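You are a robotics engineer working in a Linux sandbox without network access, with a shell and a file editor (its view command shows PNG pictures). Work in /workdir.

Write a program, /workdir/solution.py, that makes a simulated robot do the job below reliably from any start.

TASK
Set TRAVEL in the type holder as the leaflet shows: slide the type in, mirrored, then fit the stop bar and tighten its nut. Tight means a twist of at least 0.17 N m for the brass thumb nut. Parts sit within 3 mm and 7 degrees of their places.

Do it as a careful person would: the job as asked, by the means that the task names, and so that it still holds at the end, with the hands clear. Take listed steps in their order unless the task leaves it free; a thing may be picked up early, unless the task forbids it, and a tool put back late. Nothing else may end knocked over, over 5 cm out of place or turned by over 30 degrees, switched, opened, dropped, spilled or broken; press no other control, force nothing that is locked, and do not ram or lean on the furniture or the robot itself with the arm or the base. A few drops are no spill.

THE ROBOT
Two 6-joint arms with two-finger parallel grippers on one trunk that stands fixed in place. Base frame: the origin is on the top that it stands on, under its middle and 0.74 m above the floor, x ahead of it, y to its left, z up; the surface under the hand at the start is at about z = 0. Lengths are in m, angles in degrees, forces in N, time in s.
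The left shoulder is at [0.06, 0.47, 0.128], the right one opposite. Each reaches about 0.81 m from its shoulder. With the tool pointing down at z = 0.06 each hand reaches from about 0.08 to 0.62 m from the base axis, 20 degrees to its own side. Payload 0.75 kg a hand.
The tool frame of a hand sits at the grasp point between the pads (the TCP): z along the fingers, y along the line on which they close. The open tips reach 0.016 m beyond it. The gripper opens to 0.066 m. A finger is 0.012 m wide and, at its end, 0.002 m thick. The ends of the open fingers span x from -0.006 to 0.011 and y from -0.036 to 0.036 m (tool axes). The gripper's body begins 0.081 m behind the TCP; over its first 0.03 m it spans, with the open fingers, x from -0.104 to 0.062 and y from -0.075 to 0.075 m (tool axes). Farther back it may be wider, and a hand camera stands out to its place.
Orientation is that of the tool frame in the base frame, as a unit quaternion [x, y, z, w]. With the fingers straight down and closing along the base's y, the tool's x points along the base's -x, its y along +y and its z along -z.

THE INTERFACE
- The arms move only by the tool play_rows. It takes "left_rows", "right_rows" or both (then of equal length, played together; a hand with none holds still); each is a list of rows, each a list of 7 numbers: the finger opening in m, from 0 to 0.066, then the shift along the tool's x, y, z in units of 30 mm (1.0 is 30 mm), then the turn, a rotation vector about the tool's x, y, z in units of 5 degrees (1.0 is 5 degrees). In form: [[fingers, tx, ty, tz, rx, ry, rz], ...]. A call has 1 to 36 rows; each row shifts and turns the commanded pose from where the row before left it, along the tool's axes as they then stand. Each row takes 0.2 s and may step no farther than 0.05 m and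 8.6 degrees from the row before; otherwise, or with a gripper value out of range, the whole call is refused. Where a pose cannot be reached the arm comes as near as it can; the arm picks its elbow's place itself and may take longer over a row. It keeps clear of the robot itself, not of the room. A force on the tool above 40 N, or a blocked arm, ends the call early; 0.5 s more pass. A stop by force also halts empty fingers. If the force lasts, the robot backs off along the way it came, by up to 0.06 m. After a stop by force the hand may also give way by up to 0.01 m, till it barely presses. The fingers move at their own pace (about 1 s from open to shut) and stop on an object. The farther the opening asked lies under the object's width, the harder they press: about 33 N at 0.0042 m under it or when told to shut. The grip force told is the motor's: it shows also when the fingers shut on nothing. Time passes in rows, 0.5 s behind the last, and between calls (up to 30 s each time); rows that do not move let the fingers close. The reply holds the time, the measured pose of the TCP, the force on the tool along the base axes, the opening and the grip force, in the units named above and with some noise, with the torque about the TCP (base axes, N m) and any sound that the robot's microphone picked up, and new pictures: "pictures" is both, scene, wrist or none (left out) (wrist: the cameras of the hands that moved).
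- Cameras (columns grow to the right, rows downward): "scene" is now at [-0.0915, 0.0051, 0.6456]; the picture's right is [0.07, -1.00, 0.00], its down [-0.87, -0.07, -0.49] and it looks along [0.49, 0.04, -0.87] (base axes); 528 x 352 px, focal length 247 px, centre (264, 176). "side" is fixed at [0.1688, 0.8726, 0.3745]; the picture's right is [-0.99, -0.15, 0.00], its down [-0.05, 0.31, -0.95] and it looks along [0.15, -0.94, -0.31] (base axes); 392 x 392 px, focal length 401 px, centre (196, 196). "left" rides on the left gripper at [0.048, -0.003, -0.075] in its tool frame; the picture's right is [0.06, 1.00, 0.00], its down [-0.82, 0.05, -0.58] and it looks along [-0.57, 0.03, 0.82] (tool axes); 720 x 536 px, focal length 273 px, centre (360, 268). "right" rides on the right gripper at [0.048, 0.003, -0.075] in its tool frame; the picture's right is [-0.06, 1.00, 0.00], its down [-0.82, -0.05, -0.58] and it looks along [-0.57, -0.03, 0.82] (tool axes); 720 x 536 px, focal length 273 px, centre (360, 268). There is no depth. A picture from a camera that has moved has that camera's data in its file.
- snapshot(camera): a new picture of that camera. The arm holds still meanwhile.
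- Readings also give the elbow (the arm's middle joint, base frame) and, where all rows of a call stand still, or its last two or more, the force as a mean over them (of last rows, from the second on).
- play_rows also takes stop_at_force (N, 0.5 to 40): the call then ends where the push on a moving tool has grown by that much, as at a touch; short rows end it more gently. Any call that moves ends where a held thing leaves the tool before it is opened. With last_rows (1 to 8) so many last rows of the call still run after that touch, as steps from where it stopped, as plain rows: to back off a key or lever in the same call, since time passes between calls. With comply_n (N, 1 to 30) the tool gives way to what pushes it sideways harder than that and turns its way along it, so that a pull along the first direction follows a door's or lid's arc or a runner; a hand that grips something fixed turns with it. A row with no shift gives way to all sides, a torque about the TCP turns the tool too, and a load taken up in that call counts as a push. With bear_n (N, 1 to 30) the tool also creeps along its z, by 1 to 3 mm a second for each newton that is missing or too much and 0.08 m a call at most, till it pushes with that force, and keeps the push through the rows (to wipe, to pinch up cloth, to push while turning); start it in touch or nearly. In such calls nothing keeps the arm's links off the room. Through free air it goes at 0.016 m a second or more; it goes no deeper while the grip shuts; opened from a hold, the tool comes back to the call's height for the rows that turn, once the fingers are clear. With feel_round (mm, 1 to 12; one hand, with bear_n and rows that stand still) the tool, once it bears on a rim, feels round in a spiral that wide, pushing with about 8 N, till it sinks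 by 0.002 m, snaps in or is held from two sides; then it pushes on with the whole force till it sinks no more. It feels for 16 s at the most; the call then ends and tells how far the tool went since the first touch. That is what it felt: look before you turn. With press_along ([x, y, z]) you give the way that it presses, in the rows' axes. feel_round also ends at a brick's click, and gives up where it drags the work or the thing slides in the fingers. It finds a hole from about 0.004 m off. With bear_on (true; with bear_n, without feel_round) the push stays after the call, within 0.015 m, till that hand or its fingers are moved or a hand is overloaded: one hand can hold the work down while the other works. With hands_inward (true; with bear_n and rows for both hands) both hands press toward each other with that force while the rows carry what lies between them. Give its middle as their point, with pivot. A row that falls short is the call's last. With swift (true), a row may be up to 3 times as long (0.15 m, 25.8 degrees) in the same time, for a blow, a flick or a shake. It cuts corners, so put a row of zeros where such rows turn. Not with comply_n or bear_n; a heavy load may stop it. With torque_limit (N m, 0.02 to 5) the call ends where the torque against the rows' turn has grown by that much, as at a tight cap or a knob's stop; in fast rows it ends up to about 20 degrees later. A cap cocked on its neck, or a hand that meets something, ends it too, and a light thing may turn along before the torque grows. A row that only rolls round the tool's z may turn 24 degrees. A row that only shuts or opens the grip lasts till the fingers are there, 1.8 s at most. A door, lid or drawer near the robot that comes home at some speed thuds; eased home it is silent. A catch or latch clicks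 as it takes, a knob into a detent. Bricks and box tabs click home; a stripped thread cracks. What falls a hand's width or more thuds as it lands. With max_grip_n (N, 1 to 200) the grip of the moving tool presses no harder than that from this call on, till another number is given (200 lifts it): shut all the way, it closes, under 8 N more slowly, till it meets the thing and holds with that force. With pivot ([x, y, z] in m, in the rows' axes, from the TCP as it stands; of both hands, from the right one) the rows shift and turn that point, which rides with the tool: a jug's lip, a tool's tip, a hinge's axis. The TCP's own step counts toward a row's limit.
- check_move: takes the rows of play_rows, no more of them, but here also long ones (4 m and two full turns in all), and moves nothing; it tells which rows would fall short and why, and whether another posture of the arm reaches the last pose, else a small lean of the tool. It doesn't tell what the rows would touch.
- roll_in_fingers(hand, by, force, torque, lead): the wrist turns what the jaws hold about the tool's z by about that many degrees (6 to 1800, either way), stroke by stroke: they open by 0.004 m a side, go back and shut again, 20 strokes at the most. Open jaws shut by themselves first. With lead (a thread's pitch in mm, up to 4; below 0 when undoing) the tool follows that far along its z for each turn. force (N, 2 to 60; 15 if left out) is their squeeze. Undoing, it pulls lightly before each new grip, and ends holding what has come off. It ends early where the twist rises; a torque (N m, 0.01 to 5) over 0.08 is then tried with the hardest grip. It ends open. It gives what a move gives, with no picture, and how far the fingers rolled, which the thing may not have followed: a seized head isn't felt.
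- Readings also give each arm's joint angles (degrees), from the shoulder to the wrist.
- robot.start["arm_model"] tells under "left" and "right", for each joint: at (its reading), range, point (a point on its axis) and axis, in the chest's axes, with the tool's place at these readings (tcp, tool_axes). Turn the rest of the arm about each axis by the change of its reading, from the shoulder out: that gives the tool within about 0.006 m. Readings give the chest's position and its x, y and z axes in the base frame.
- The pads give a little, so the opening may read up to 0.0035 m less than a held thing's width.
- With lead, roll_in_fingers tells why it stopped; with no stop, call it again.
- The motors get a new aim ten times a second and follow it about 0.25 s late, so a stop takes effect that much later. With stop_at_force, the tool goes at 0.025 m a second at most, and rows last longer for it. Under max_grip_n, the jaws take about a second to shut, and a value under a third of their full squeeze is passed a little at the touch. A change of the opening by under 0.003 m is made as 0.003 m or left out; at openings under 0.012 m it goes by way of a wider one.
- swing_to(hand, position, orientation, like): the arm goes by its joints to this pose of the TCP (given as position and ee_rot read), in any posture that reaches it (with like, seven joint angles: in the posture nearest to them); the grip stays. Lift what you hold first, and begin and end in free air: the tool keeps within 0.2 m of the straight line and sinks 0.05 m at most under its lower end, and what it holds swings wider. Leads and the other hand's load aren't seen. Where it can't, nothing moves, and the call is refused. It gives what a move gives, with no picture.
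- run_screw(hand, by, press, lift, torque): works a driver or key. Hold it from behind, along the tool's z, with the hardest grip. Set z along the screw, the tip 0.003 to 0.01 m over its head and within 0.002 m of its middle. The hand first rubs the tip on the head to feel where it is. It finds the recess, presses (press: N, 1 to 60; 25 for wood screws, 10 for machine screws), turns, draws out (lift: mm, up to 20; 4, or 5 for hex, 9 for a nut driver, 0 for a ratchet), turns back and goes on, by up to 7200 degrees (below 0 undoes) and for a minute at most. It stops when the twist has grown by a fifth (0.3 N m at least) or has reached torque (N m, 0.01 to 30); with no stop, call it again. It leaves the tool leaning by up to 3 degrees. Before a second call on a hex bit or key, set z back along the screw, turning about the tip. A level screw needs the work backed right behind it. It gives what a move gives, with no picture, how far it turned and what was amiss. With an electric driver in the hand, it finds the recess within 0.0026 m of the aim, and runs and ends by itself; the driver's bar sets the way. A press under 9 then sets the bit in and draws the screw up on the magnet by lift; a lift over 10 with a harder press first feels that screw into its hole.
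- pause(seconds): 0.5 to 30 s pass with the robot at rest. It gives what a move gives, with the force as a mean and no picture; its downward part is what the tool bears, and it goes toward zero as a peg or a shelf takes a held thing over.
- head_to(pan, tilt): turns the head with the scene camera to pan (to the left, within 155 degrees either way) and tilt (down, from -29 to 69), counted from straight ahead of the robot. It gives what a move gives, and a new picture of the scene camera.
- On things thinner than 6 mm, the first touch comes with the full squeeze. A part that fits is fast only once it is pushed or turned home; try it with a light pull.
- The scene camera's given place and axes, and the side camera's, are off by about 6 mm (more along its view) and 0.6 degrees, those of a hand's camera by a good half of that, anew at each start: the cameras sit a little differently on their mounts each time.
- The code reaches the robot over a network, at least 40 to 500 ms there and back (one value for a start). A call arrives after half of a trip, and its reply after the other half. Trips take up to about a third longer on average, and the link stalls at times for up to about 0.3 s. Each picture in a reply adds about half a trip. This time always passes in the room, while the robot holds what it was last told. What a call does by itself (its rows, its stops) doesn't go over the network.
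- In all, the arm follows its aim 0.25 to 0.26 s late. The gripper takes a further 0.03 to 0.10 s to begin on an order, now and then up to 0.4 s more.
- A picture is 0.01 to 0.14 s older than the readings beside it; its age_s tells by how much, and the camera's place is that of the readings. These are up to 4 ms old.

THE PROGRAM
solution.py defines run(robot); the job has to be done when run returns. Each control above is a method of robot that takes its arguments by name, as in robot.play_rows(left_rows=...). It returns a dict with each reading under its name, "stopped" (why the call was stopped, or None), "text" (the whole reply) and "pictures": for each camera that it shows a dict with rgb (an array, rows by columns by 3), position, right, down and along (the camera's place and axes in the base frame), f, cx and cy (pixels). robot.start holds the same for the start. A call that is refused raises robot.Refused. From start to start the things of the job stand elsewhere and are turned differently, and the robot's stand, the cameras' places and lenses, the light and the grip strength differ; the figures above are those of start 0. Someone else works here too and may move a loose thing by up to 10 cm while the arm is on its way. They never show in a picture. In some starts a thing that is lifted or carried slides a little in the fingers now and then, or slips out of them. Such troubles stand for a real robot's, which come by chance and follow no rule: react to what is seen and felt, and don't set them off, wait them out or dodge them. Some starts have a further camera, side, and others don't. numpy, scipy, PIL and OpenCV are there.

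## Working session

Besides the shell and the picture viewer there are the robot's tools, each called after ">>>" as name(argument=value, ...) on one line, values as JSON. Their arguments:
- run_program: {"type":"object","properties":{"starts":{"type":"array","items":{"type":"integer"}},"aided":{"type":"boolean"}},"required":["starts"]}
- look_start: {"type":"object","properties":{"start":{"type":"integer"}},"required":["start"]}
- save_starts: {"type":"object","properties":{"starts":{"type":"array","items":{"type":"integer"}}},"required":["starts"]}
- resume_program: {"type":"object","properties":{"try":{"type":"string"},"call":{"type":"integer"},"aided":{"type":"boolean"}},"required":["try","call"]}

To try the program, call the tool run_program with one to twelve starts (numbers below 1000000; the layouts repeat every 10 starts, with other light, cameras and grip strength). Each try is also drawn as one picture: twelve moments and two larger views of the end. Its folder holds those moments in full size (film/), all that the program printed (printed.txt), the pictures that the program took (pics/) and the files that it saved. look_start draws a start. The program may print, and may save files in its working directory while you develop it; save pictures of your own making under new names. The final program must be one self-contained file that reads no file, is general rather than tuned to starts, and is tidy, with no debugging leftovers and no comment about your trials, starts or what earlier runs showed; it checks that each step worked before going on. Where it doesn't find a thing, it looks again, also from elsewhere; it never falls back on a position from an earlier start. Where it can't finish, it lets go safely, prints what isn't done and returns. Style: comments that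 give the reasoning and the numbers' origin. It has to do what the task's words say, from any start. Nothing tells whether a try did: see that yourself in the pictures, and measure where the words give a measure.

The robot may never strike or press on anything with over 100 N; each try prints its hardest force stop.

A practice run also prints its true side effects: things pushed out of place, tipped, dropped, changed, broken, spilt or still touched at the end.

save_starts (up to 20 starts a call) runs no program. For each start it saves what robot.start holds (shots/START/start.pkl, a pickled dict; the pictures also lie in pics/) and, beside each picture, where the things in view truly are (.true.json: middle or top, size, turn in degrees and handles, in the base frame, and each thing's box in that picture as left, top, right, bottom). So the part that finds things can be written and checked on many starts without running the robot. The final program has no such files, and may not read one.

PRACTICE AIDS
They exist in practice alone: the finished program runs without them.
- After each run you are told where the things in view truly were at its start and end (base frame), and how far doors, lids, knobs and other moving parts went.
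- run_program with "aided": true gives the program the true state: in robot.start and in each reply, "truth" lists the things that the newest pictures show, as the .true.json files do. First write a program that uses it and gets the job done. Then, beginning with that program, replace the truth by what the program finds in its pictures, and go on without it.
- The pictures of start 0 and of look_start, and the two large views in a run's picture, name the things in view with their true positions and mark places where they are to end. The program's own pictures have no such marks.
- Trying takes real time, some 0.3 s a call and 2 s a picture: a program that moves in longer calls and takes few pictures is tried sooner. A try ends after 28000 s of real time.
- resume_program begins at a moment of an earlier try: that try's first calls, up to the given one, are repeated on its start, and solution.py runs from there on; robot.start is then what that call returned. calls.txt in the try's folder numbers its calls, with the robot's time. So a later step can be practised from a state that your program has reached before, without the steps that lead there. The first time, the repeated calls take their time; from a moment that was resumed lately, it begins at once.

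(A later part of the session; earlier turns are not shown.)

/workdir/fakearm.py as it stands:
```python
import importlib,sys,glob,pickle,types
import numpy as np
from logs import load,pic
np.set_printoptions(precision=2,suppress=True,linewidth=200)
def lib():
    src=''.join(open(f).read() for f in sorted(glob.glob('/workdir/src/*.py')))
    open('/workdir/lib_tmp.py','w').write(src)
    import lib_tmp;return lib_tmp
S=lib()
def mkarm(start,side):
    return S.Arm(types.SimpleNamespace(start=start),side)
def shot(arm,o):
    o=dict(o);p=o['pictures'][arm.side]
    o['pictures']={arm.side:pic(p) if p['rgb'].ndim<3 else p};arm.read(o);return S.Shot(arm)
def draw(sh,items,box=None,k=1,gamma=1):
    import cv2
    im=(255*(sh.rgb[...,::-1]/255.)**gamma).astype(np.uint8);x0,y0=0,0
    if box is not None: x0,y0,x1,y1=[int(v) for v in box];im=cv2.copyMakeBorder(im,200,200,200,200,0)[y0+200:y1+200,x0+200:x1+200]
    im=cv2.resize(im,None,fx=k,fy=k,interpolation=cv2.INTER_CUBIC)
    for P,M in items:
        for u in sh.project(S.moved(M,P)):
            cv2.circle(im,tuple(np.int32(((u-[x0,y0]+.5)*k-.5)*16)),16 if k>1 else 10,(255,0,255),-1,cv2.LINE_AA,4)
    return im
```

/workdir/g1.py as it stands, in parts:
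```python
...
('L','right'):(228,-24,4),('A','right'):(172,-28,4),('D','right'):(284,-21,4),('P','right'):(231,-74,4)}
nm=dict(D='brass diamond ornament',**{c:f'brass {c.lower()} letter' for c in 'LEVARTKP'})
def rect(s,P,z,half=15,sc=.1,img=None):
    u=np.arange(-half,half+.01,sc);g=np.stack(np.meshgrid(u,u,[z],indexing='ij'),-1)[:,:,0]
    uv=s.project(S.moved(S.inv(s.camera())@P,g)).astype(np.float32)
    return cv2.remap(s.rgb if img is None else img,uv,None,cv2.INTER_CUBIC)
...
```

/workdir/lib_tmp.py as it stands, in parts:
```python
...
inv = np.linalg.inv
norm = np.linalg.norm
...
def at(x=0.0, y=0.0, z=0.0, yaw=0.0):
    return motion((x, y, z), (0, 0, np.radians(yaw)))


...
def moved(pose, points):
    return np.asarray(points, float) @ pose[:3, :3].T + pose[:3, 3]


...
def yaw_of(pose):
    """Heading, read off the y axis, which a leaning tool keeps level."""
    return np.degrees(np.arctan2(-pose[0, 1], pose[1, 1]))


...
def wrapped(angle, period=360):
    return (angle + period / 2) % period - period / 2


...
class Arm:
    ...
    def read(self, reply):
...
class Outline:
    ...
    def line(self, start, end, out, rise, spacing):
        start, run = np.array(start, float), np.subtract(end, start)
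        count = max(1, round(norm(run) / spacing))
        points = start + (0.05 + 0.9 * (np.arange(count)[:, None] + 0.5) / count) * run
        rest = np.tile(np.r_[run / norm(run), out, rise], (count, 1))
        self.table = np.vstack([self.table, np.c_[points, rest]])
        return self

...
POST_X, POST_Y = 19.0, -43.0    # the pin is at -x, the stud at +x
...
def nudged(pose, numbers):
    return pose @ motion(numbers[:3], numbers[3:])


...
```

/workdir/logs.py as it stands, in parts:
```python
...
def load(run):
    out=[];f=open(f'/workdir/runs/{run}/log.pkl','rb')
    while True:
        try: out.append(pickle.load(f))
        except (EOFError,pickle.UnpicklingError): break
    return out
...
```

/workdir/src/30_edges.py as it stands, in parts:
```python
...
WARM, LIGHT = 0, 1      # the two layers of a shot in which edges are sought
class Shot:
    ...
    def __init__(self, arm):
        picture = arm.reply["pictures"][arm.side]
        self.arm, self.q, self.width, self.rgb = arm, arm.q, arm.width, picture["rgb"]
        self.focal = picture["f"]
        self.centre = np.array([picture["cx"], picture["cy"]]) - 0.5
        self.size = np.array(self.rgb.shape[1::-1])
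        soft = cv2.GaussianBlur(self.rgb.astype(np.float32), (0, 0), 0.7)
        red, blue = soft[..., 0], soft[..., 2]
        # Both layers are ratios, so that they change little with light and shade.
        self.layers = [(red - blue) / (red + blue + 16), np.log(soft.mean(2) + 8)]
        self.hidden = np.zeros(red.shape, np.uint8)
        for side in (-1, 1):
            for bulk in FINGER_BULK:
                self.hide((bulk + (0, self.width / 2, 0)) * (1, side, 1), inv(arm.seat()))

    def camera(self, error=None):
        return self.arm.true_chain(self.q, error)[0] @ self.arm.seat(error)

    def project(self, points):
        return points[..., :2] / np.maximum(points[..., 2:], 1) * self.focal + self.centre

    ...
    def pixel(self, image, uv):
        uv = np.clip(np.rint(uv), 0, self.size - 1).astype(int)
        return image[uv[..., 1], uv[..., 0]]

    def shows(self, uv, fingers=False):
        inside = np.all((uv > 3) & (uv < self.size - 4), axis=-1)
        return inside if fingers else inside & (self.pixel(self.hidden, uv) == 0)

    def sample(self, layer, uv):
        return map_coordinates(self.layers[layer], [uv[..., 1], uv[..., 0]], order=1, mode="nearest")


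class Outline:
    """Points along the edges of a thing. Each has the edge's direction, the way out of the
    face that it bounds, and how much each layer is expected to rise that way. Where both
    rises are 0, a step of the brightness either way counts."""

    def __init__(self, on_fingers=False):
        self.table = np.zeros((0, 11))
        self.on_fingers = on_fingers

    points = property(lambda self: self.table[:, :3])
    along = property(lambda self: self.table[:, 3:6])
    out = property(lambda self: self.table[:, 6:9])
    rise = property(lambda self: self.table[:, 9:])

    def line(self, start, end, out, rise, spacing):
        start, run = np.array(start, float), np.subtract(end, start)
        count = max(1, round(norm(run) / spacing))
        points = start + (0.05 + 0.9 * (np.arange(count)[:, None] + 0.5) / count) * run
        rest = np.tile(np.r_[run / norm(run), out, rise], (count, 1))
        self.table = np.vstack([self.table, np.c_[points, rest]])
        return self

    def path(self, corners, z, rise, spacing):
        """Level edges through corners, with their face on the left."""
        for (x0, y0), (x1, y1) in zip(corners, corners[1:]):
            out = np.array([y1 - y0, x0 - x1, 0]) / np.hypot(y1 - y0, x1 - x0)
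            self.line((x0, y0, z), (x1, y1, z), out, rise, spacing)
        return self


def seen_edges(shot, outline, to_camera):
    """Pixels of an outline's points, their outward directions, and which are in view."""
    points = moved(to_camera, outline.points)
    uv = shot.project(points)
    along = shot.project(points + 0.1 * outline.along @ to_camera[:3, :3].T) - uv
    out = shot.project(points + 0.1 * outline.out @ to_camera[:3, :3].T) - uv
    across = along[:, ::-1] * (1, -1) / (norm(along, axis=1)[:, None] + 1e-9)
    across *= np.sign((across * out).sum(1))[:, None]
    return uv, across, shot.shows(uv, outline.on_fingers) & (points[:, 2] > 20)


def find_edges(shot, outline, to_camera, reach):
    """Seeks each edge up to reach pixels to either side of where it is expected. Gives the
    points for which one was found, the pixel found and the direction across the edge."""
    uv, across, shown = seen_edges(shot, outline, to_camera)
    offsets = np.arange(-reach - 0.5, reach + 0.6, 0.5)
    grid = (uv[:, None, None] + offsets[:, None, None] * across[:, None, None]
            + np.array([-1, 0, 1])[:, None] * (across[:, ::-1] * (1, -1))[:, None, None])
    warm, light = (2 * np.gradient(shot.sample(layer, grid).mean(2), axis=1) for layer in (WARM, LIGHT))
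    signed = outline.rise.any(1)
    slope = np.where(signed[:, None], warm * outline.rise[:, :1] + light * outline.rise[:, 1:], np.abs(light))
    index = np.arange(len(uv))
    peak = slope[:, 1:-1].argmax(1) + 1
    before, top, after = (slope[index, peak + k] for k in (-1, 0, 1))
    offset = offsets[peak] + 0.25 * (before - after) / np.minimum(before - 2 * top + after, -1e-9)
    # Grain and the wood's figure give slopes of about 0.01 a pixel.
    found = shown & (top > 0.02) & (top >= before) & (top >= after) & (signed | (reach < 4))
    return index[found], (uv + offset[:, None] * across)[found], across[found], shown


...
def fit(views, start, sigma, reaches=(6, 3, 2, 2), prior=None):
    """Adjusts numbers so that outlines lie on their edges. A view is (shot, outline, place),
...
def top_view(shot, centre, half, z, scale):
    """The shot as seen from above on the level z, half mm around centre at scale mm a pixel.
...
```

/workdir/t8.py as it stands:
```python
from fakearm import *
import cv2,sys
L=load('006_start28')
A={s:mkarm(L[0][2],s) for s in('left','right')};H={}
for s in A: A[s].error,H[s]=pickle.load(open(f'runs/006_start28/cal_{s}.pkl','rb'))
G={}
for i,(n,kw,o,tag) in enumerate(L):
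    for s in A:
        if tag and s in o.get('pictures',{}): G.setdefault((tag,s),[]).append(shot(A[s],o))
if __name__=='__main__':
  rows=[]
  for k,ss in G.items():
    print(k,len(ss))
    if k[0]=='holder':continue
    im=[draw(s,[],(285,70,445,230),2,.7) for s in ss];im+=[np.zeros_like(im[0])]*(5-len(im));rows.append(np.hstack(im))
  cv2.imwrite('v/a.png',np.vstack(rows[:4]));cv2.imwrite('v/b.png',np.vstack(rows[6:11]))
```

View /workdir/v/a.png

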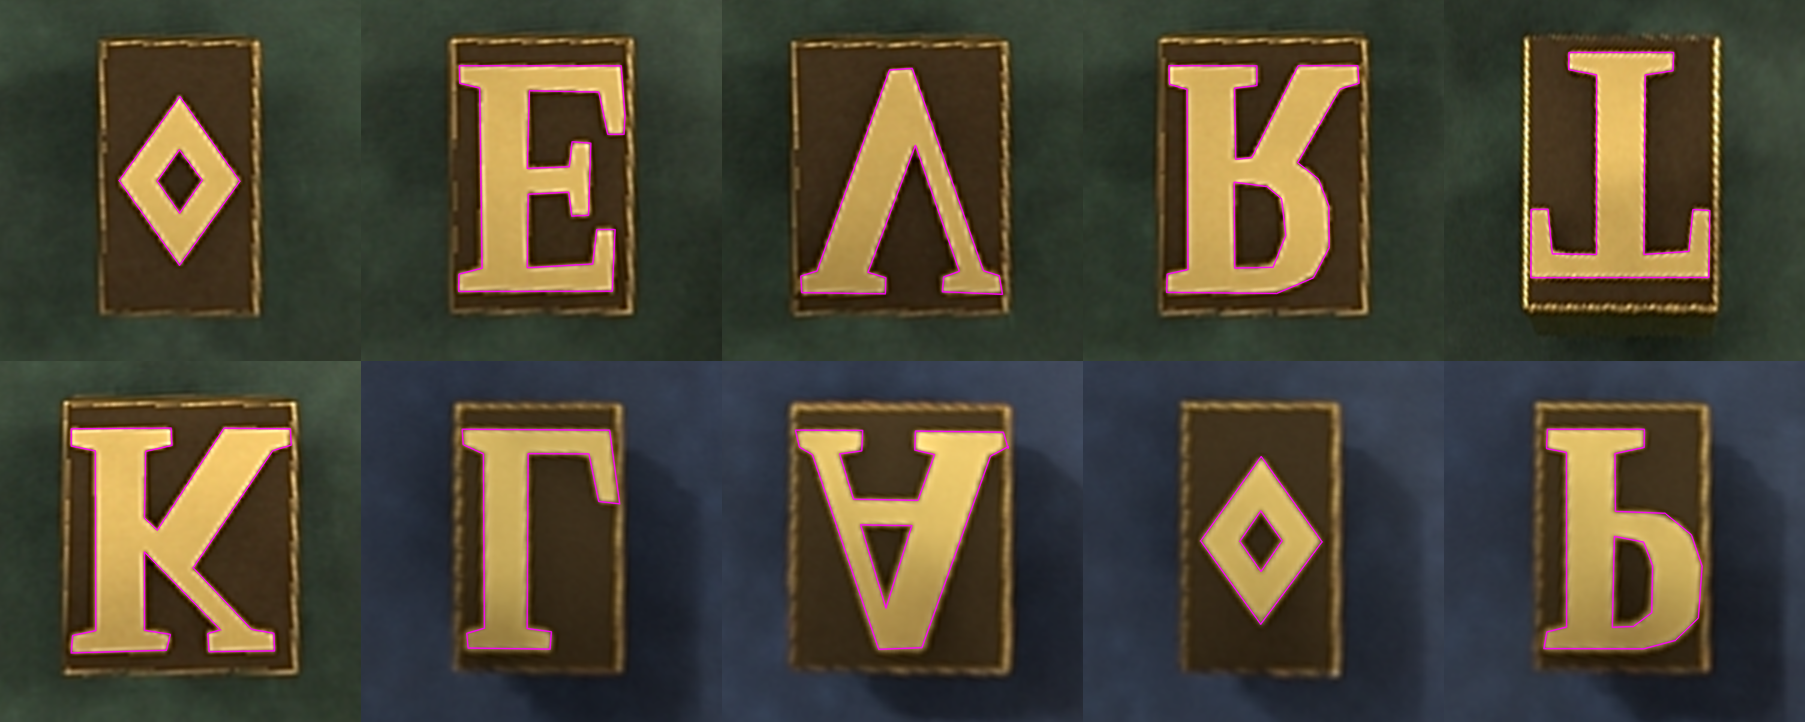

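```bash
cd /workdir && python - <<'E'
import pickle,numpy as np,textwrap
o=pickle.load(open('gl.pkl','rb'))
for c in 'LEVARTKP':
    polys,lo,hi=o.get((c,'left')) or o[c,'right']
    k=19/(hi-lo)[0];out=[]
    for j,p in enumerate(polys):
        p=(p-(lo+hi)/2)*k
        area=(p[:,0]*np.roll(p[:,1],-1)-p[:,1]*np.roll(p[:,0],-1)).sum()
        if (area>0)!=(j==0):p=p[::-1]
        p=np.rint(p*10).astype(int);p[:,0]=np.where(np.abs(p[:,0])>=92,95*np.sign(p[:,0]),p[:,0])
        out.append(' '.join(f'{a},{b}' for a,b in p))
    L=textwrap.wrap(' | '.join(out),100)
    print(f'    "{c}": ({(hi-lo)[1]*k+2:.1f}, '+'\n          '.join(f'"{l}{" " if i<len(L)-1 else ""}"' for i,l in enumerate(L))+'),')
polys,lo,hi=o['D','left'];print([p.round(2) for p in polys])
E
cat > t10.py <<'E'
from g1 import *
ims=[]
for nme,P,z,half in(('black stop bar',S.at(347,-41,4,4),10,32),('brass thumb nut',S.at(291,-70,4,0),15,16),('blank type spacer',S.at(175,-78,4,4),19,16)):
    P=H['right']@S.inv(S.at(330,182))@P;r=[]
    for s in G[nme,'right']:
        im=np.ascontiguousarray(rect(s,P,z-1.5,half,half/180)[...,::-1]);im=(255*(im/255.)**.6).astype(np.uint8)
        for t in range(-30,31,5):
            c=int(180+t/half*180);cv2.line(im,(c,0),(c,6),(255,0,255));cv2.line(im,(0,c),(6,c),(255,0,255))
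        r.append(im)
    ims.append(np.hstack(r))
cv2.imwrite('v/a.png',np.vstack(ims))
E
python t10.py
```

```text
    "L": (15.4, "-95,-66 -81,-65 -73,-48 76,-47 81,-62 95,-61 95,9 79,10 77,-11 -74,-10 -73,43 -32,51 -31,69 -95,60"),
    "E": (16.0, "-95,-69 -80,-69 -76,-52 75,-50 80,-70 95,-70 95,58 42,61 42,45 71,42 74,-13 13,-12 11,22 31,25 30,39 "
          "-30,40 -31,25 -10,23 -9,-13 -74,-11 -73,47 -37,55 -37,68 -53,69 -95,66"),
    "V": (18.9, "-95,9 -95,-10 75,-71 80,-85 95,-84 95,-13 81,-13 76,-28 -31,12 76,49 80,36 95,35 95,85 79,82 75,69"),
    "A": (20.3, "-95,-93 -80,-89 -74,-78 95,-21 95,17 -72,76 -80,91 -79,91 -95,87 -95,11 -78,10 -74,27 -34,13 -35,-43 "
          "-74,-55 -77,-36 -95,-35 | -13,-36 -12,8 59,-15"),
    "R": (18.0, "-95,-78 -79,-78 -75,-63 75,-63 79,-80 95,-80 95,11 82,42 57,55 22,55 0,46 -14,29 -75,64 -80,80 "
          "-95,79 -95,29 -18,-9 -17,-23 -76,-24 -78,-5 -95,-5 | 2,-24 6,3 16,15 46,19 73,8 74,-24"),
    "T": (17.1, "-95,-42 -80,-43 -75,-19 75,-19 74,-56 37,-60 37,-74 95,-74 95,74 38,75 37,61 72,58 75,20 -75,21 "
          "-79,45 -95,45"),
    "K": (20.5, "-95,92 -95,36 -9,-20 -19,-31 -75,-30 -80,-8 -95,-9 -95,-93 -79,-93 -75,-73 76,-72 80,-92 95,-93 "
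          "95,-13 79,-9 76,-31 10,-31 75,33 79,22 95,23 95,78 78,78 75,59 23,10 -75,77 -80,92"),
    "P": (15.5, "-95,-65 -78,-66 -75,-49 76,-49 80,-66 95,-68 95,18 87,45 68,65 23,68 -4,59 -22,36 -24,-7 -74,-7 "
          "-79,18 -95,18 | -2,-8 3,17 23,25 63,25 75,9 76,-9"),
[array([[-7.  , -0.05],
       [ 0.01, -5.11],
       [ 7.07, -0.08],
       [ 0.06,  4.95]]), array([[-2.56, -0.09],
       [-0.02,  1.81],
       [ 2.71, -0.07],
       [ 0.05, -1.93]])]
```

View /workdir/v/a.png

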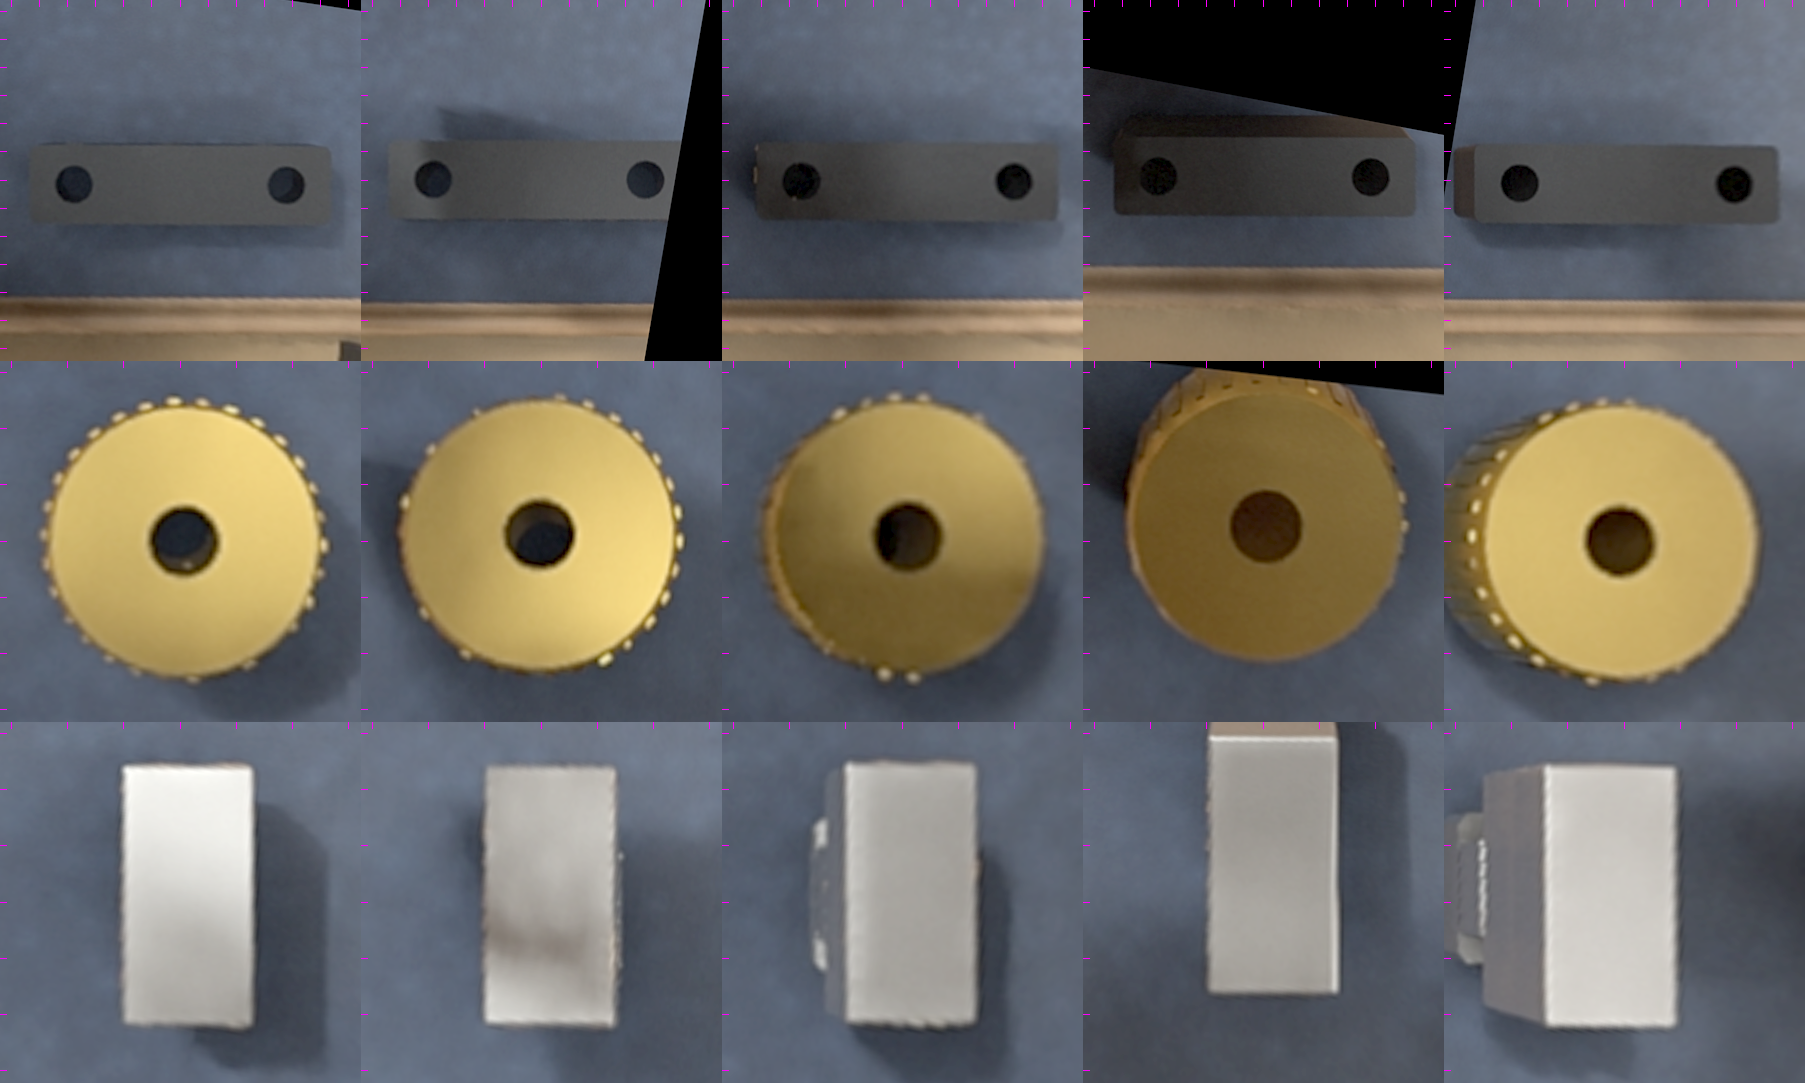

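```bash
cd /workdir && python - <<'E'
s=open('src/30_edges.py').read()
s=s.replace('''    slope = np.where(signed[:, None], warm * outline.rise[:, :1] + light * outline.rise[:, 1:], np.abs(light))''',
'''    slope = np.where(signed[:, None], warm * outline.rise[:, :1] + light * outline.rise[:, 1:],
                     np.hypot(light, 1.5 * warm))''')
s=s.replace("rises are 0, a step of the brightness either way counts.","rises are 0, any step of brightness or colour counts.")
s=s.replace('''

def seen_edges''','''
    def circle(self, x, y, z, radius, rise, spacing):
        """The rim of a disc, or of a hole if the radius is below 0."""
        angles = np.linspace(0, 2 * np.pi, int(2 * np.pi * abs(radius) / spacing) + 1) * np.sign(radius)
        return self.path(list(zip(x + radius * np.cos(angles), y + radius * np.sin(angles))), z, rise, spacing)


def seen_edges''')
open('src/30_edges.py','w').write(s)
E
cat > src/50_parts.py <<'E'
# ------------------------------------------------------------------- parts
# A part's frame is the middle of its underside, with the axes that it has in the holder.

# The width of each type and the corners of its mirrored glyph (x,y in 0.1 mm, holes after "|").
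GLYPHS = {
    "ornament": (14.0, "70,0 0,50 -70,0 0,-50 | 26,0 0,-19 -26,0 0,19"),
    "L": (15.4, "-95,-66 -81,-65 -73,-48 76,-47 81,-62 95,-61 95,9 79,10 77,-11 -74,-10 -73,43 -32,51 "
          "-31,68 -95,61"),
    "E": (16.0, "-95,-69 -80,-69 -76,-52 75,-50 80,-70 95,-70 95,58 42,61 42,45 71,42 74,-13 13,-12 "
          "11,22 31,25 30,39 -30,40 -31,25 -10,23 -9,-13 -74,-11 -73,47 -37,55 -37,69 -95,66"),
    "V": (18.9, "-95,9 -95,-10 75,-71 80,-85 95,-84 95,-13 81,-13 76,-28 -31,12 76,49 80,36 95,35 95,85 "
          "79,82 75,69"),
    "A": (20.3, "-95,-92 -80,-89 -74,-78 95,-21 95,17 -72,76 -80,91 -95,89 -95,11 -78,10 -74,27 -34,13 "
          "-35,-43 -74,-55 -77,-36 -95,-35 | -13,-36 -12,8 59,-15"),
    "R": (18.0, "-95,-78 -79,-78 -75,-63 75,-63 79,-80 95,-80 95,11 82,42 57,55 22,55 0,46 -14,29 -75,64 "
          "-80,80 -95,79 -95,29 -18,-9 -17,-23 -76,-24 -78,-5 -95,-5 | 2,-24 6,3 16,15 46,19 73,8 74,-24"),
    "T": (17.1, "-95,-43 -80,-43 -75,-19 75,-19 73,-57 37,-60 37,-75 95,-75 95,75 37,75 37,60 73,57 75,20 "
          "-75,21 -80,44 -95,44"),
    "K": (20.5, "-95,92 -95,36 -9,-20 -19,-31 -75,-30 -80,-8 -95,-9 -95,-93 -79,-93 -75,-73 76,-72 80,-92 "
          "95,-93 95,-13 79,-9 76,-31 10,-31 75,33 79,22 95,23 95,78 78,78 75,59 23,10 -75,77 -80,92"),
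    "P": (15.5, "-95,-65 -78,-66 -75,-49 76,-49 80,-66 95,-68 95,18 87,45 68,65 23,68 -4,59 -22,36 -24,-7 "
          "-74,-7 -79,18 -95,18 | -2,-8 3,17 23,25 63,25 75,9 76,-9"),
}
ANY_STEP, DARKER = (0, 0), (0, -0.3)


def rectangle(x, y):
    return [(x, -y), (x, y), (-x, y), (-x, -y), (x, -y)]


class Part:
    """What a kind of part looks like from above. It repeats after a turn of period degrees."""

    def __init__(self, name, half, top, period, outline):
        self.name, self.half, self.top, self.period, self.outline = name, np.array(half), top, period, outline
        x, y = np.meshgrid(*(np.arange(1.25 - h, h - 1.2, 0.5) for h in half), indexing="ij")
        self.face = np.c_[x.ravel(), y.ravel(), np.full(x.size, top)]

    def colours(self, shot, to_camera):
        """Warmth and light of the points of the top face that show, and which those are."""
        uv = shot.project(moved(to_camera, self.face))
        shown = shot.shows(uv)
        return shot.sample(WARM, uv[shown]), shot.sample(LIGHT, uv[shown]), shown


class Letter(Part):
    """A brass type: a bright glyph, raised by 2 mm over a dark face."""

    def __init__(self, name):
        width, text = GLYPHS[name]
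        loops = [np.array([pair.split(",") for pair in loop.split()], float) / 10 for loop in text.split("|")]
        outline = Outline()
        for loop in loops:
            outline.path([*loop, loop[0]], 21, DARKER, 0.8)
        super().__init__(name, (12, width / 2), 21, 180 if name == "ornament" else 360, outline)
        inside = [[cv2.pointPolygonTest(np.float32(loop), (x, y), True) for x, y, _ in self.face] for loop in loops]
        self.ink = np.tanh((inside[0] if len(loops) == 1 else np.minimum(inside[0], np.negative(inside[1]))))

    def likeness(self, shot, to_camera):
        warm, light, shown = self.colours(shot, to_camera)
        if shown.mean() < 0.6 or np.median(warm) < 0.08:
            return 0
        return np.corrcoef(np.clip(light, *np.percentile(light, [10, 90]) + (-0.01, 0.01)), self.ink[shown])[0, 1]


class Plain(Part):
    """A part of one colour, told by its warmth and by its light against the wood's."""

    def __init__(self, name, half, top, period, outline, warm, light):
        super().__init__(name, half, top, period, outline)
        self.warm, self.light = warm, light

    def likeness(self, shot, to_camera):
        warm, light, shown = self.colours(shot, to_camera)
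        if shown.mean() < 0.6:
            return 0
        light = light - np.percentile(shot.layers[LIGHT][::8, ::8], 85)
        return float(self.warm[0] < np.median(warm) < self.warm[1] and self.light[0] < np.median(light) < self.light[1])


def bar_outline():
    outline = Outline().path(rectangle(27, 7), 10, ANY_STEP, 1.2)
    return outline.circle(POST_X, 0, 10, -3.25, ANY_STEP, 0.6).circle(-POST_X, 0, 10, -3.25, ANY_STEP, 0.6)


LETTERS = {name: Letter(name) for name in GLYPHS}
SPACER = Plain("spacer", (12, 6), 19, 180, Outline().path(rectangle(11.8, 5.8), 19, ANY_STEP, 0.8),
               warm=(-0.12, 0.16), light=(-1.3, 2))
BAR = Plain("stop bar", (27, 7), 10, 180, bar_outline(), warm=(-0.12, 0.16), light=(-4, -0.7))
NUT = Plain("thumb nut", (12, 12), 15, 1,
            Outline().circle(0, 0, 15, 12, ANY_STEP, 1.5).circle(0, 0, 15, -3.1, DARKER, 0.5),
            warm=(0.22, 1), light=(-2.5, 2))

STANDING = np.r_[3, 3, 3, np.radians([0.3, 0.3, 5])]    # how far a spotted pose may be off
HANGING = np.r_[3, 3, 3, np.radians([3, 6, 5])]


def spot(shot, part, centre, half, floor, yaws=None, count=4):
    """Likely poses of a part that stands on the level floor near centre, best first."""
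    z = floor + part.top
    scale = float(np.clip(1.3 * (shot.camera()[2, 3] - z) / shot.focal, 0.5, 1.0))
    radius = norm(part.outline.points[:, :2], axis=1).max()
    layers, valid, xs, ys = top_view(shot, centre, np.add(half, radius), z, scale)
    valid = cv2.erode(valid.astype(np.uint8), np.ones((3, 3)))
    # Slopes as complex numbers, capped so that a faint edge counts nearly as a bold one.
    # Squared, they lose their sign and keep their direction.
    warm, light = (np.dot(np.stack(np.gradient(cv2.GaussianBlur(layer, (0, 0), 0.7)), -1), (1, 1j)) * valid
                   for layer in layers)
    signed = light / np.sqrt(np.abs(light) ** 2 + 0.04 ** 2)
    either = (light ** 2 + 2 * warm ** 2) / (np.abs(light) ** 2 + 2 * np.abs(warm) ** 2 + 0.02 ** 2)
    rise, size = np.sign(part.outline.rise[:, 1]), int(radius / scale) + 1
    if yaws is None:
        yaws = np.arange(0, part.period, 100 / radius)      # the outline moves by 1.7 mm a step
    scores = np.zeros((len(yaws), *valid.shape), np.float32)
    for score, yaw in zip(scores, yaws):
        cells = np.rint(moved(at(yaw=yaw), part.outline.points)[:, :2] / scale).astype(int) + size
        out = moved(at(yaw=yaw), part.outline.out)[:, :2] @ (1, 1j)
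        for field, weights in ((signed, out * rise), (either, out ** 2 * (rise == 0))):
            for take in (np.real, np.imag) if weights.any() else ():
                kernel = np.zeros((2 * size + 1,) * 2, np.float32)
                np.add.at(kernel, tuple(cells.T), take(weights) / len(cells))
                score += cv2.filter2D(np.float32(take(field)), -1, kernel, borderType=cv2.BORDER_CONSTANT)
    best, poses = scores.max(0), []
    best[np.abs(xs - centre[0]) > np.broadcast_to(half, 2)[0]] = 0
    best[:, np.abs(ys - centre[1]) > np.broadcast_to(half, 2)[1]] = 0
    while len(poses) < count and best.max() > 0.25:
        row, column = np.unravel_index(best.argmax(), best.shape)
        poses.append(at(xs[row], ys[column], floor, yaws[scores[:, row, column].argmax()]))
        cv2.circle(best, (int(column), int(row)), int(3 / scale), 0, -1)
    return poses


def examine(shot, part, pose, sigma=STANDING):
    """Lays a part's outline on the shot. Gives its pose and how well it fits, from 0 to 1."""
    to_camera = inv(shot.camera()) @ pose @ at(z=part.top)
    numbers, [(share, count)] = fit([(shot, part.outline, lambda n: nudged(to_camera, n) @ at(z=-part.top))],
                                    np.zeros(6), sigma, (3, 2, 2))
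    to_camera = nudged(to_camera, numbers) @ at(z=-part.top)
    if count < 0.45 * len(part.outline.points):
        return pose, 0
    return shot.camera() @ to_camera, min(share, part.likeness(shot, to_camera))


def find(shot, part, centre, half, floor, yaws=None, sigma=STANDING, count=4):
    """The well-fitting poses of a part near centre with their fits, best first."""
    found = [examine(shot, part, pose, sigma) for pose in spot(shot, part, centre, half, floor, yaws, count)]
    return sorted((pair for pair in found if pair[1] > 0.0), key=lambda pair: -pair[1])


E
cat > t11.py <<'E'
from t8 import *
import time
tr={'left':{'ornament':(286,458),'E':(291,408),'V':(220,451),'R':(357,415),'T':(325,451),'K':(225,401)},
'right':{'L':(228,-24),'A':(172,-28),'ornament':(284,-21),'P':(231,-74),'spacer':(175,-78),'stop bar':(347,-41),'thumb nut':(291,-70)}}
parts={**S.LETTERS,'spacer':S.SPACER,'stop bar':S.BAR,'thumb nut':S.NUT}
good={};bad={};t0=time.time();n=0
for (tag,side),ss in G.items():
    if tag=='holder':continue
    for s in ss[:3:2]:
        for nme,p in parts.items():
            n+=1
            for pose,q in S.find(s,p,s.camera()[:2,3],90,4):
                w=S.moved(S.at(330,182)@S.inv(H[side]),pose[:3,3])
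                t=tr[side].get(nme)
                if t is not None and np.hypot(*(w[:2]-t))<3.5: good.setdefault((nme,side),[]).append((q,*(w-[*t,4]),S.wrapped(S.yaw_of(pose),p.period)))
                else:
                    near=min(tr[side],key=lambda k:np.hypot(*(w[:2]-tr[side][k])));bad.setdefault(nme,[]).append((round(float(q),2),near,int(np.hypot(*(w[:2]-tr[side][near])))))
print((time.time()-t0)/n)
for k,v in good.items(): v=np.array(v);print(k,len(v),np.sort(v[:,0]),'mean',v[:,1:].mean(0),'sd',v[:,1:].std(0))
for k,v in bad.items(): print(k,sorted(v,reverse=True)[:4])
E
python t11.py
```

```text
0.5413129887519739
('ornament', 'left') 6 [0.87 0.9  0.9  0.92 0.93 0.94] mean [-0.52 -0.22  2.06  5.49] sd [1.15 1.26 0.6  0.28]
('E', 'left') 7 [0.9  0.91 0.91 0.91 0.92 0.93 0.94] mean [-1.    1.47  0.17  5.66] sd [0.97 0.54 0.59 0.19]
('V', 'left') 6 [0.48 0.86 0.92 0.93 0.93 0.94] mean [  0.14  -0.15   0.34 -24.27] sd [ 0.67  1.38  0.78 67.  ]
('R', 'left') 5 [0.88 0.88 0.93 0.94 0.94] mean [-1.38  1.3   0.98  5.55] sd [0.76 0.48 0.34 0.14]
('T', 'left') 6 [0.49 0.91 0.92 0.93 0.95 0.95] mean [ 0.06  0.44  0.98 -9.66] sd [1.36 0.65 1.08 0.59]
('K', 'left') 5 [0.88 0.92 0.94 0.94 0.94] mean [ 0.19  1.63 -0.65  5.44] sd [0.49 0.53 0.33 0.12]
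('L', 'right') 5 [0.89 0.89 0.91 0.91 0.93] mean [-0.66 -0.48 -1.62  5.45] sd [0.59 0.86 0.42 0.19]
('P', 'right') 6 [0.83 0.86 0.89 0.9  0.92 0.92] mean [-1.17  0.73 -1.55  5.42] sd [1.47 0.7  0.54 0.27]
('A', 'right') 5 [0.89 0.9  0.92 0.93 0.93] mean [-0.62 -0.1  -1.86  5.76] sd [0.6  1.03 0.78 0.21]
('thumb nut', 'right') 6 [0.77 0.78 0.78 0.89 0.91 0.91] mean [-0.9   0.59 -0.39  0.  ] sd [1.21 1.   1.4  0.  ]
('spacer', 'right') 6 [0.72 0.82 0.94 1.   1.   1.  ] mean [ 0.21  0.76 -1.32  5.77] sd [0.9  0.72 0.95 0.21]
('ornament', 'right') 3 [0.87 0.88 0.89] mean [-0.87 -0.46  2.76  5.69] sd [0.36 1.09 0.74 0.19]
('stop bar', 'right') 8 [0.51 0.53 0.57 0.88 0.97 0.99 1.   1.  ] mean [ -0.16   0.5   -1.96 -83.71] sd [0.99 0.78 1.16 2.32]
ornament [(0.95, 'ornament', 5), (0.88, 'ornament', 3), (0.87, 'ornament', 4), (0.83, 'ornament', 5)]
L [(0.96, 'L', 4), (0.95, 'L', 3), (0.76, 'L', 3), (0.71, 'T', 27)]
E [(0.73, 'L', 3), (0.63, 'R', 1), (0.61, 'T', 27), (0.6, 'L', 3)]
R [(0.65, 'L', 3), (0.58, 'E', 3), (0.57, 'T', 30), (0.56, 'E', 3)]
T [(0.92, 'T', 28), (0.91, 'T', 28), (0.74, 'L', 4), (0.73, 'L', 3)]
K [(0.64, 'P', 4), (0.59, 'R', 1), (0.56, 'E', 3), (0.53, 'E', 3)]
P [(0.91, 'P', 3), (0.77, 'T', 2), (0.75, 'P', 3), (0.7, 'L', 3)]
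V [(0.84, 'A', 7), (0.82, 'A', 0), (0.81, 'A', 6), (0.79, 'A', 5)]
A [(0.76, 'V', 4), (0.75, 'V', 4), (0.73, 'V', 5), (0.71, 'V', 2)]
spacer [(0.89, 'V', 15), (0.88, 'stop bar', 6), (0.83, 'V', 16), (0.76, 'stop bar', 4)]
stop bar [(0.66, 'stop bar', 5), (0.59, 'V', 21), (0.57, 'stop bar', 4), (0.55, 'R', 16)]
thumb nut [(0.75, 'thumb nut', 5), (0.73, 'thumb nut', 4), (0.7, 'thumb nut', 5), (0.69, 'thumb nut', 3)]
```

```bash
cd /workdir && python - <<'E'
s=open('src/30_edges.py').read()
s=s.replace('''        red, blue = soft[..., 0], soft[..., 2]
''','''        red, blue = soft[..., 0], soft[..., 2]
        self.colours = [red + 8, blue + 8, soft.mean(2) + 8]
''')
s=s.replace("np.log(soft.mean(2) + 8)]","np.log(self.colours[2])]")
s=s.replace('''    def sample(self, layer, uv):
        return map_coordinates(self.layers[layer], [uv[..., 1], uv[..., 0]], order=1, mode="nearest")
''','''
def sample(image, uv):
    return map_coordinates(image, [uv[..., 1], uv[..., 0]], order=1, mode="nearest")
''')
s=s.replace('''    warm, light = (2 * np.gradient(shot.sample(layer, grid).mean(2), axis=1) for layer in (WARM, LIGHT))
''','''    # Relative slopes, but linear in the pixels, or blur would shift an edge to its dark side.
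    profiles = [sample(colour, grid).mean(2) for colour in shot.colours]
    red, blue, light = (2 * np.gradient(p, axis=1) / p.mean(1, keepdims=True) for p in profiles)
    warm = (red - blue) / 2
''')
s=s.replace('''    # Grain and the wood's figure give slopes of about 0.01 a pixel.
    found = shown & (top > 0.02) &''','''    # Grain, felt and the wood's figure give slopes of about 0.01 a pixel.
    found = shown & (top > np.where(signed, 0.02, 0.03)) &''')
open('src/30_edges.py','w').write(s)
s=open('src/50_parts.py').read()
s=s.replace("return shot.sample(WARM, uv[shown]), shot.sample(LIGHT, uv[shown]), shown","return sample(shot.layers[WARM], uv[shown]), sample(shot.layers[LIGHT], uv[shown]), shown")
s=s.replace('''        self.ink = np.tanh((inside[0] if len(loops) == 1 else np.minimum(inside[0], np.negative(inside[1]))))
''','''        depth = np.min([inside[0], *-np.array(inside[1:])], axis=0)
        clear = np.abs(depth) > 0.5     # not blurred by an edge
        self.face, self.ink = self.face[clear], depth[clear] > 0
''')
i=s.index("        if shown.mean() < 0.6 or np.median(warm) < 0.08");j=s.index("class Plain")
s=s[:i]+'''        ink = self.ink[shown]
        if shown.mean() < 0.6 or not 0 < ink.mean() < 1 or np.median(warm) < 0.08:
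            return 0
        bright = light > (np.median(light[ink]) + np.median(light[~ink])) / 2
        return 1 - 4 * np.mean(bright != ink)       # the most alike, V and a turned A, differ in a tenth


'''+s[j:]
s=s.replace("light=(-1.3, 2)","light=(-0.8, 2)")
open('src/50_parts.py','w').write(s)
s=open('t11.py').read()
s=s.replace("<3.5","<6 and (p.period<5 or abs(S.wrapped(S.yaw_of(pose)-(-10 if nme=='T' else 95 if 'bar' in nme else 5),p.period))<8)").replace("for pose,q in S.find(s,p,s.camera()[:2,3],90,4):","for pose,q in S.find(s,p,s.camera()[:2,3],70,4):")
s=s.replace("""np.sort(v[:,0]),'mean',v[:,1:].mean(0),'sd',v[:,1:].std(0))""","""np.sort(v[:,0]),'med',np.median(v[v[:,0]>.7,1:],0),'sd',v[v[:,0]>.7,1:].std(0))""")
open('t11.py','w').write(s)
E
python t3.py | tail -5; python t11.py
```

```text
  mean [-0.154 -0.223  0.087 -0.002  0.002 -0.02 ] sd [2.749 1.843 3.032 0.056 0.082 0.182]
{'hp': 5.348, 'hm': 4.615, 'thick': 1.559, 'wider': 0.2, 'thicker': 0.447, 'back': 0.355, 'splay': 0.098, 'dy': -0.094, 'dz': -0.403} 0.07692840775231445 
  mean [-0.154 -0.223  0.087 -0.002  0.002 -0.02 ] sd [2.749 1.842 3.032 0.056 0.082 0.182]
[[ 2.182 -0.411 -3.067  0.154  0.229 -0.168]
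 [ 2.011 -1.024  3.818  0.074 -0.028 -0.023]] [0.163 0.16  0.186 0.004 0.014 0.005 0.002 0.022 0.176 0.211 0.205 0.203 0.002 0.002 0.001]
0.47518824461178905
('ornament', 'left') 5 [0.94 0.96 0.98 0.99 1.  ] med [-0.52  1.01  0.82  5.33] sd [0.44 0.79 0.28 0.12]
('E', 'left') 4 [0.88 0.97 1.   1.  ] med [-0.34  1.31 -0.59  5.62] sd [0.59 0.32 0.43 0.13]
('T', 'left') 7 [0.15 0.16 0.94 0.96 0.99 1.   1.  ] med [-0.55  0.41 -0.34 -9.38] sd [0.42 0.51 0.63 0.17]
('R', 'left') 4 [0.9  0.99 1.   1.  ] med [-0.86  1.27  0.15  5.61] sd [0.5  0.32 0.33 0.16]
('V', 'left') 4 [1. 1. 1. 1.] med [-0.22  0.73 -1.17  5.63] sd [0.26 0.48 0.17 0.13]
('K', 'left') 4 [0.96 1.   1.   1.  ] med [ 0.05  1.62 -1.27  5.44] sd [0.28 0.45 0.23 0.12]
('ornament', 'right') 5 [0.82 0.92 0.96 0.98 1.  ] med [-0.96  0.49  0.5   5.47] sd [1.57 0.57 0.48 0.2 ]
('L', 'right') 7 [0.32 0.94 0.99 1.   1.   1.   1.  ] med [-1.02  0.2  -2.82  5.42] sd [0.89 0.4  0.51 0.18]
('P', 'right') 8 [0.91 0.92 0.93 0.96 0.99 0.99 0.99 0.99] med [-1.35  0.71 -2.85  5.55] sd [0.93 0.45 0.44 0.32]
('thumb nut', 'right') 9 [0.55 0.81 0.87 0.92 0.94 0.94 0.94 0.95 0.99] med [-1.42  0.79 -0.89  0.  ] sd [1.63 0.79 1.16 0.  ]
('A', 'right') 4 [0.91 0.95 0.98 0.99] med [-0.6   0.97 -3.68  5.69] sd [0.36 0.47 0.3  0.16]
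('spacer', 'right') 6 [0.62 0.81 1.   1.   1.   1.  ] med [-0.44  0.85 -3.32  5.72] sd [0.53 0.47 1.05 0.21]
('stop bar', 'right') 7 [0.5  0.55 0.56 0.6  0.86 0.97 1.  ] med [  0.12   0.95  -1.99 -84.52] sd [0.49 0.53 0.17 0.05]
L [(0.81, 'T', 3), (0.77, 'T', 27), (0.7, 'T', 2), (0.7, 'L', 6)]
R [(0.65, 'P', 3), (0.62, 'P', 2), (0.61, 'P', 2), (0.57, 'P', 1)]
T [(1.0, 'T', 28), (0.75, 'L', 3), (0.69, 'L', 3), (0.66, 'L', 2)]
K [(0.49, 'R', 2), (0.44, 'R', 2), (0.42, 'P', 3), (0.4, 'E', 3)]
P [(0.7, 'T', 2), (0.5, 'T', 30), (0.5, 'R', 0), (0.5, 'R', 0)]
E [(0.71, 'L', 2), (0.59, 'L', 1), (0.58, 'P', 2), (0.55, 'L', 0)]
A [(0.82, 'V', 5), (0.78, 'V', 4), (0.77, 'V', 2), (0.76, 'V', 3)]
ornament [(0.24, 'T', 6), (0.19, 'T', 5), (0.07, 'A', 6), (0.06, 'A', 6)]
V [(0.82, 'A', 5), (0.82, 'A', 1), (0.82, 'A', 0), (0.65, 'A', 0)]
stop bar [(0.53, 'V', 17), (0.48, 'V', 20), (0.45, 'V', 21)]
spacer [(0.74, 'V', 15), (0.48, 'V', 19)]
thumb nut [(0.5, 'ornament', 6), (0.47, 'V', 2)]
```

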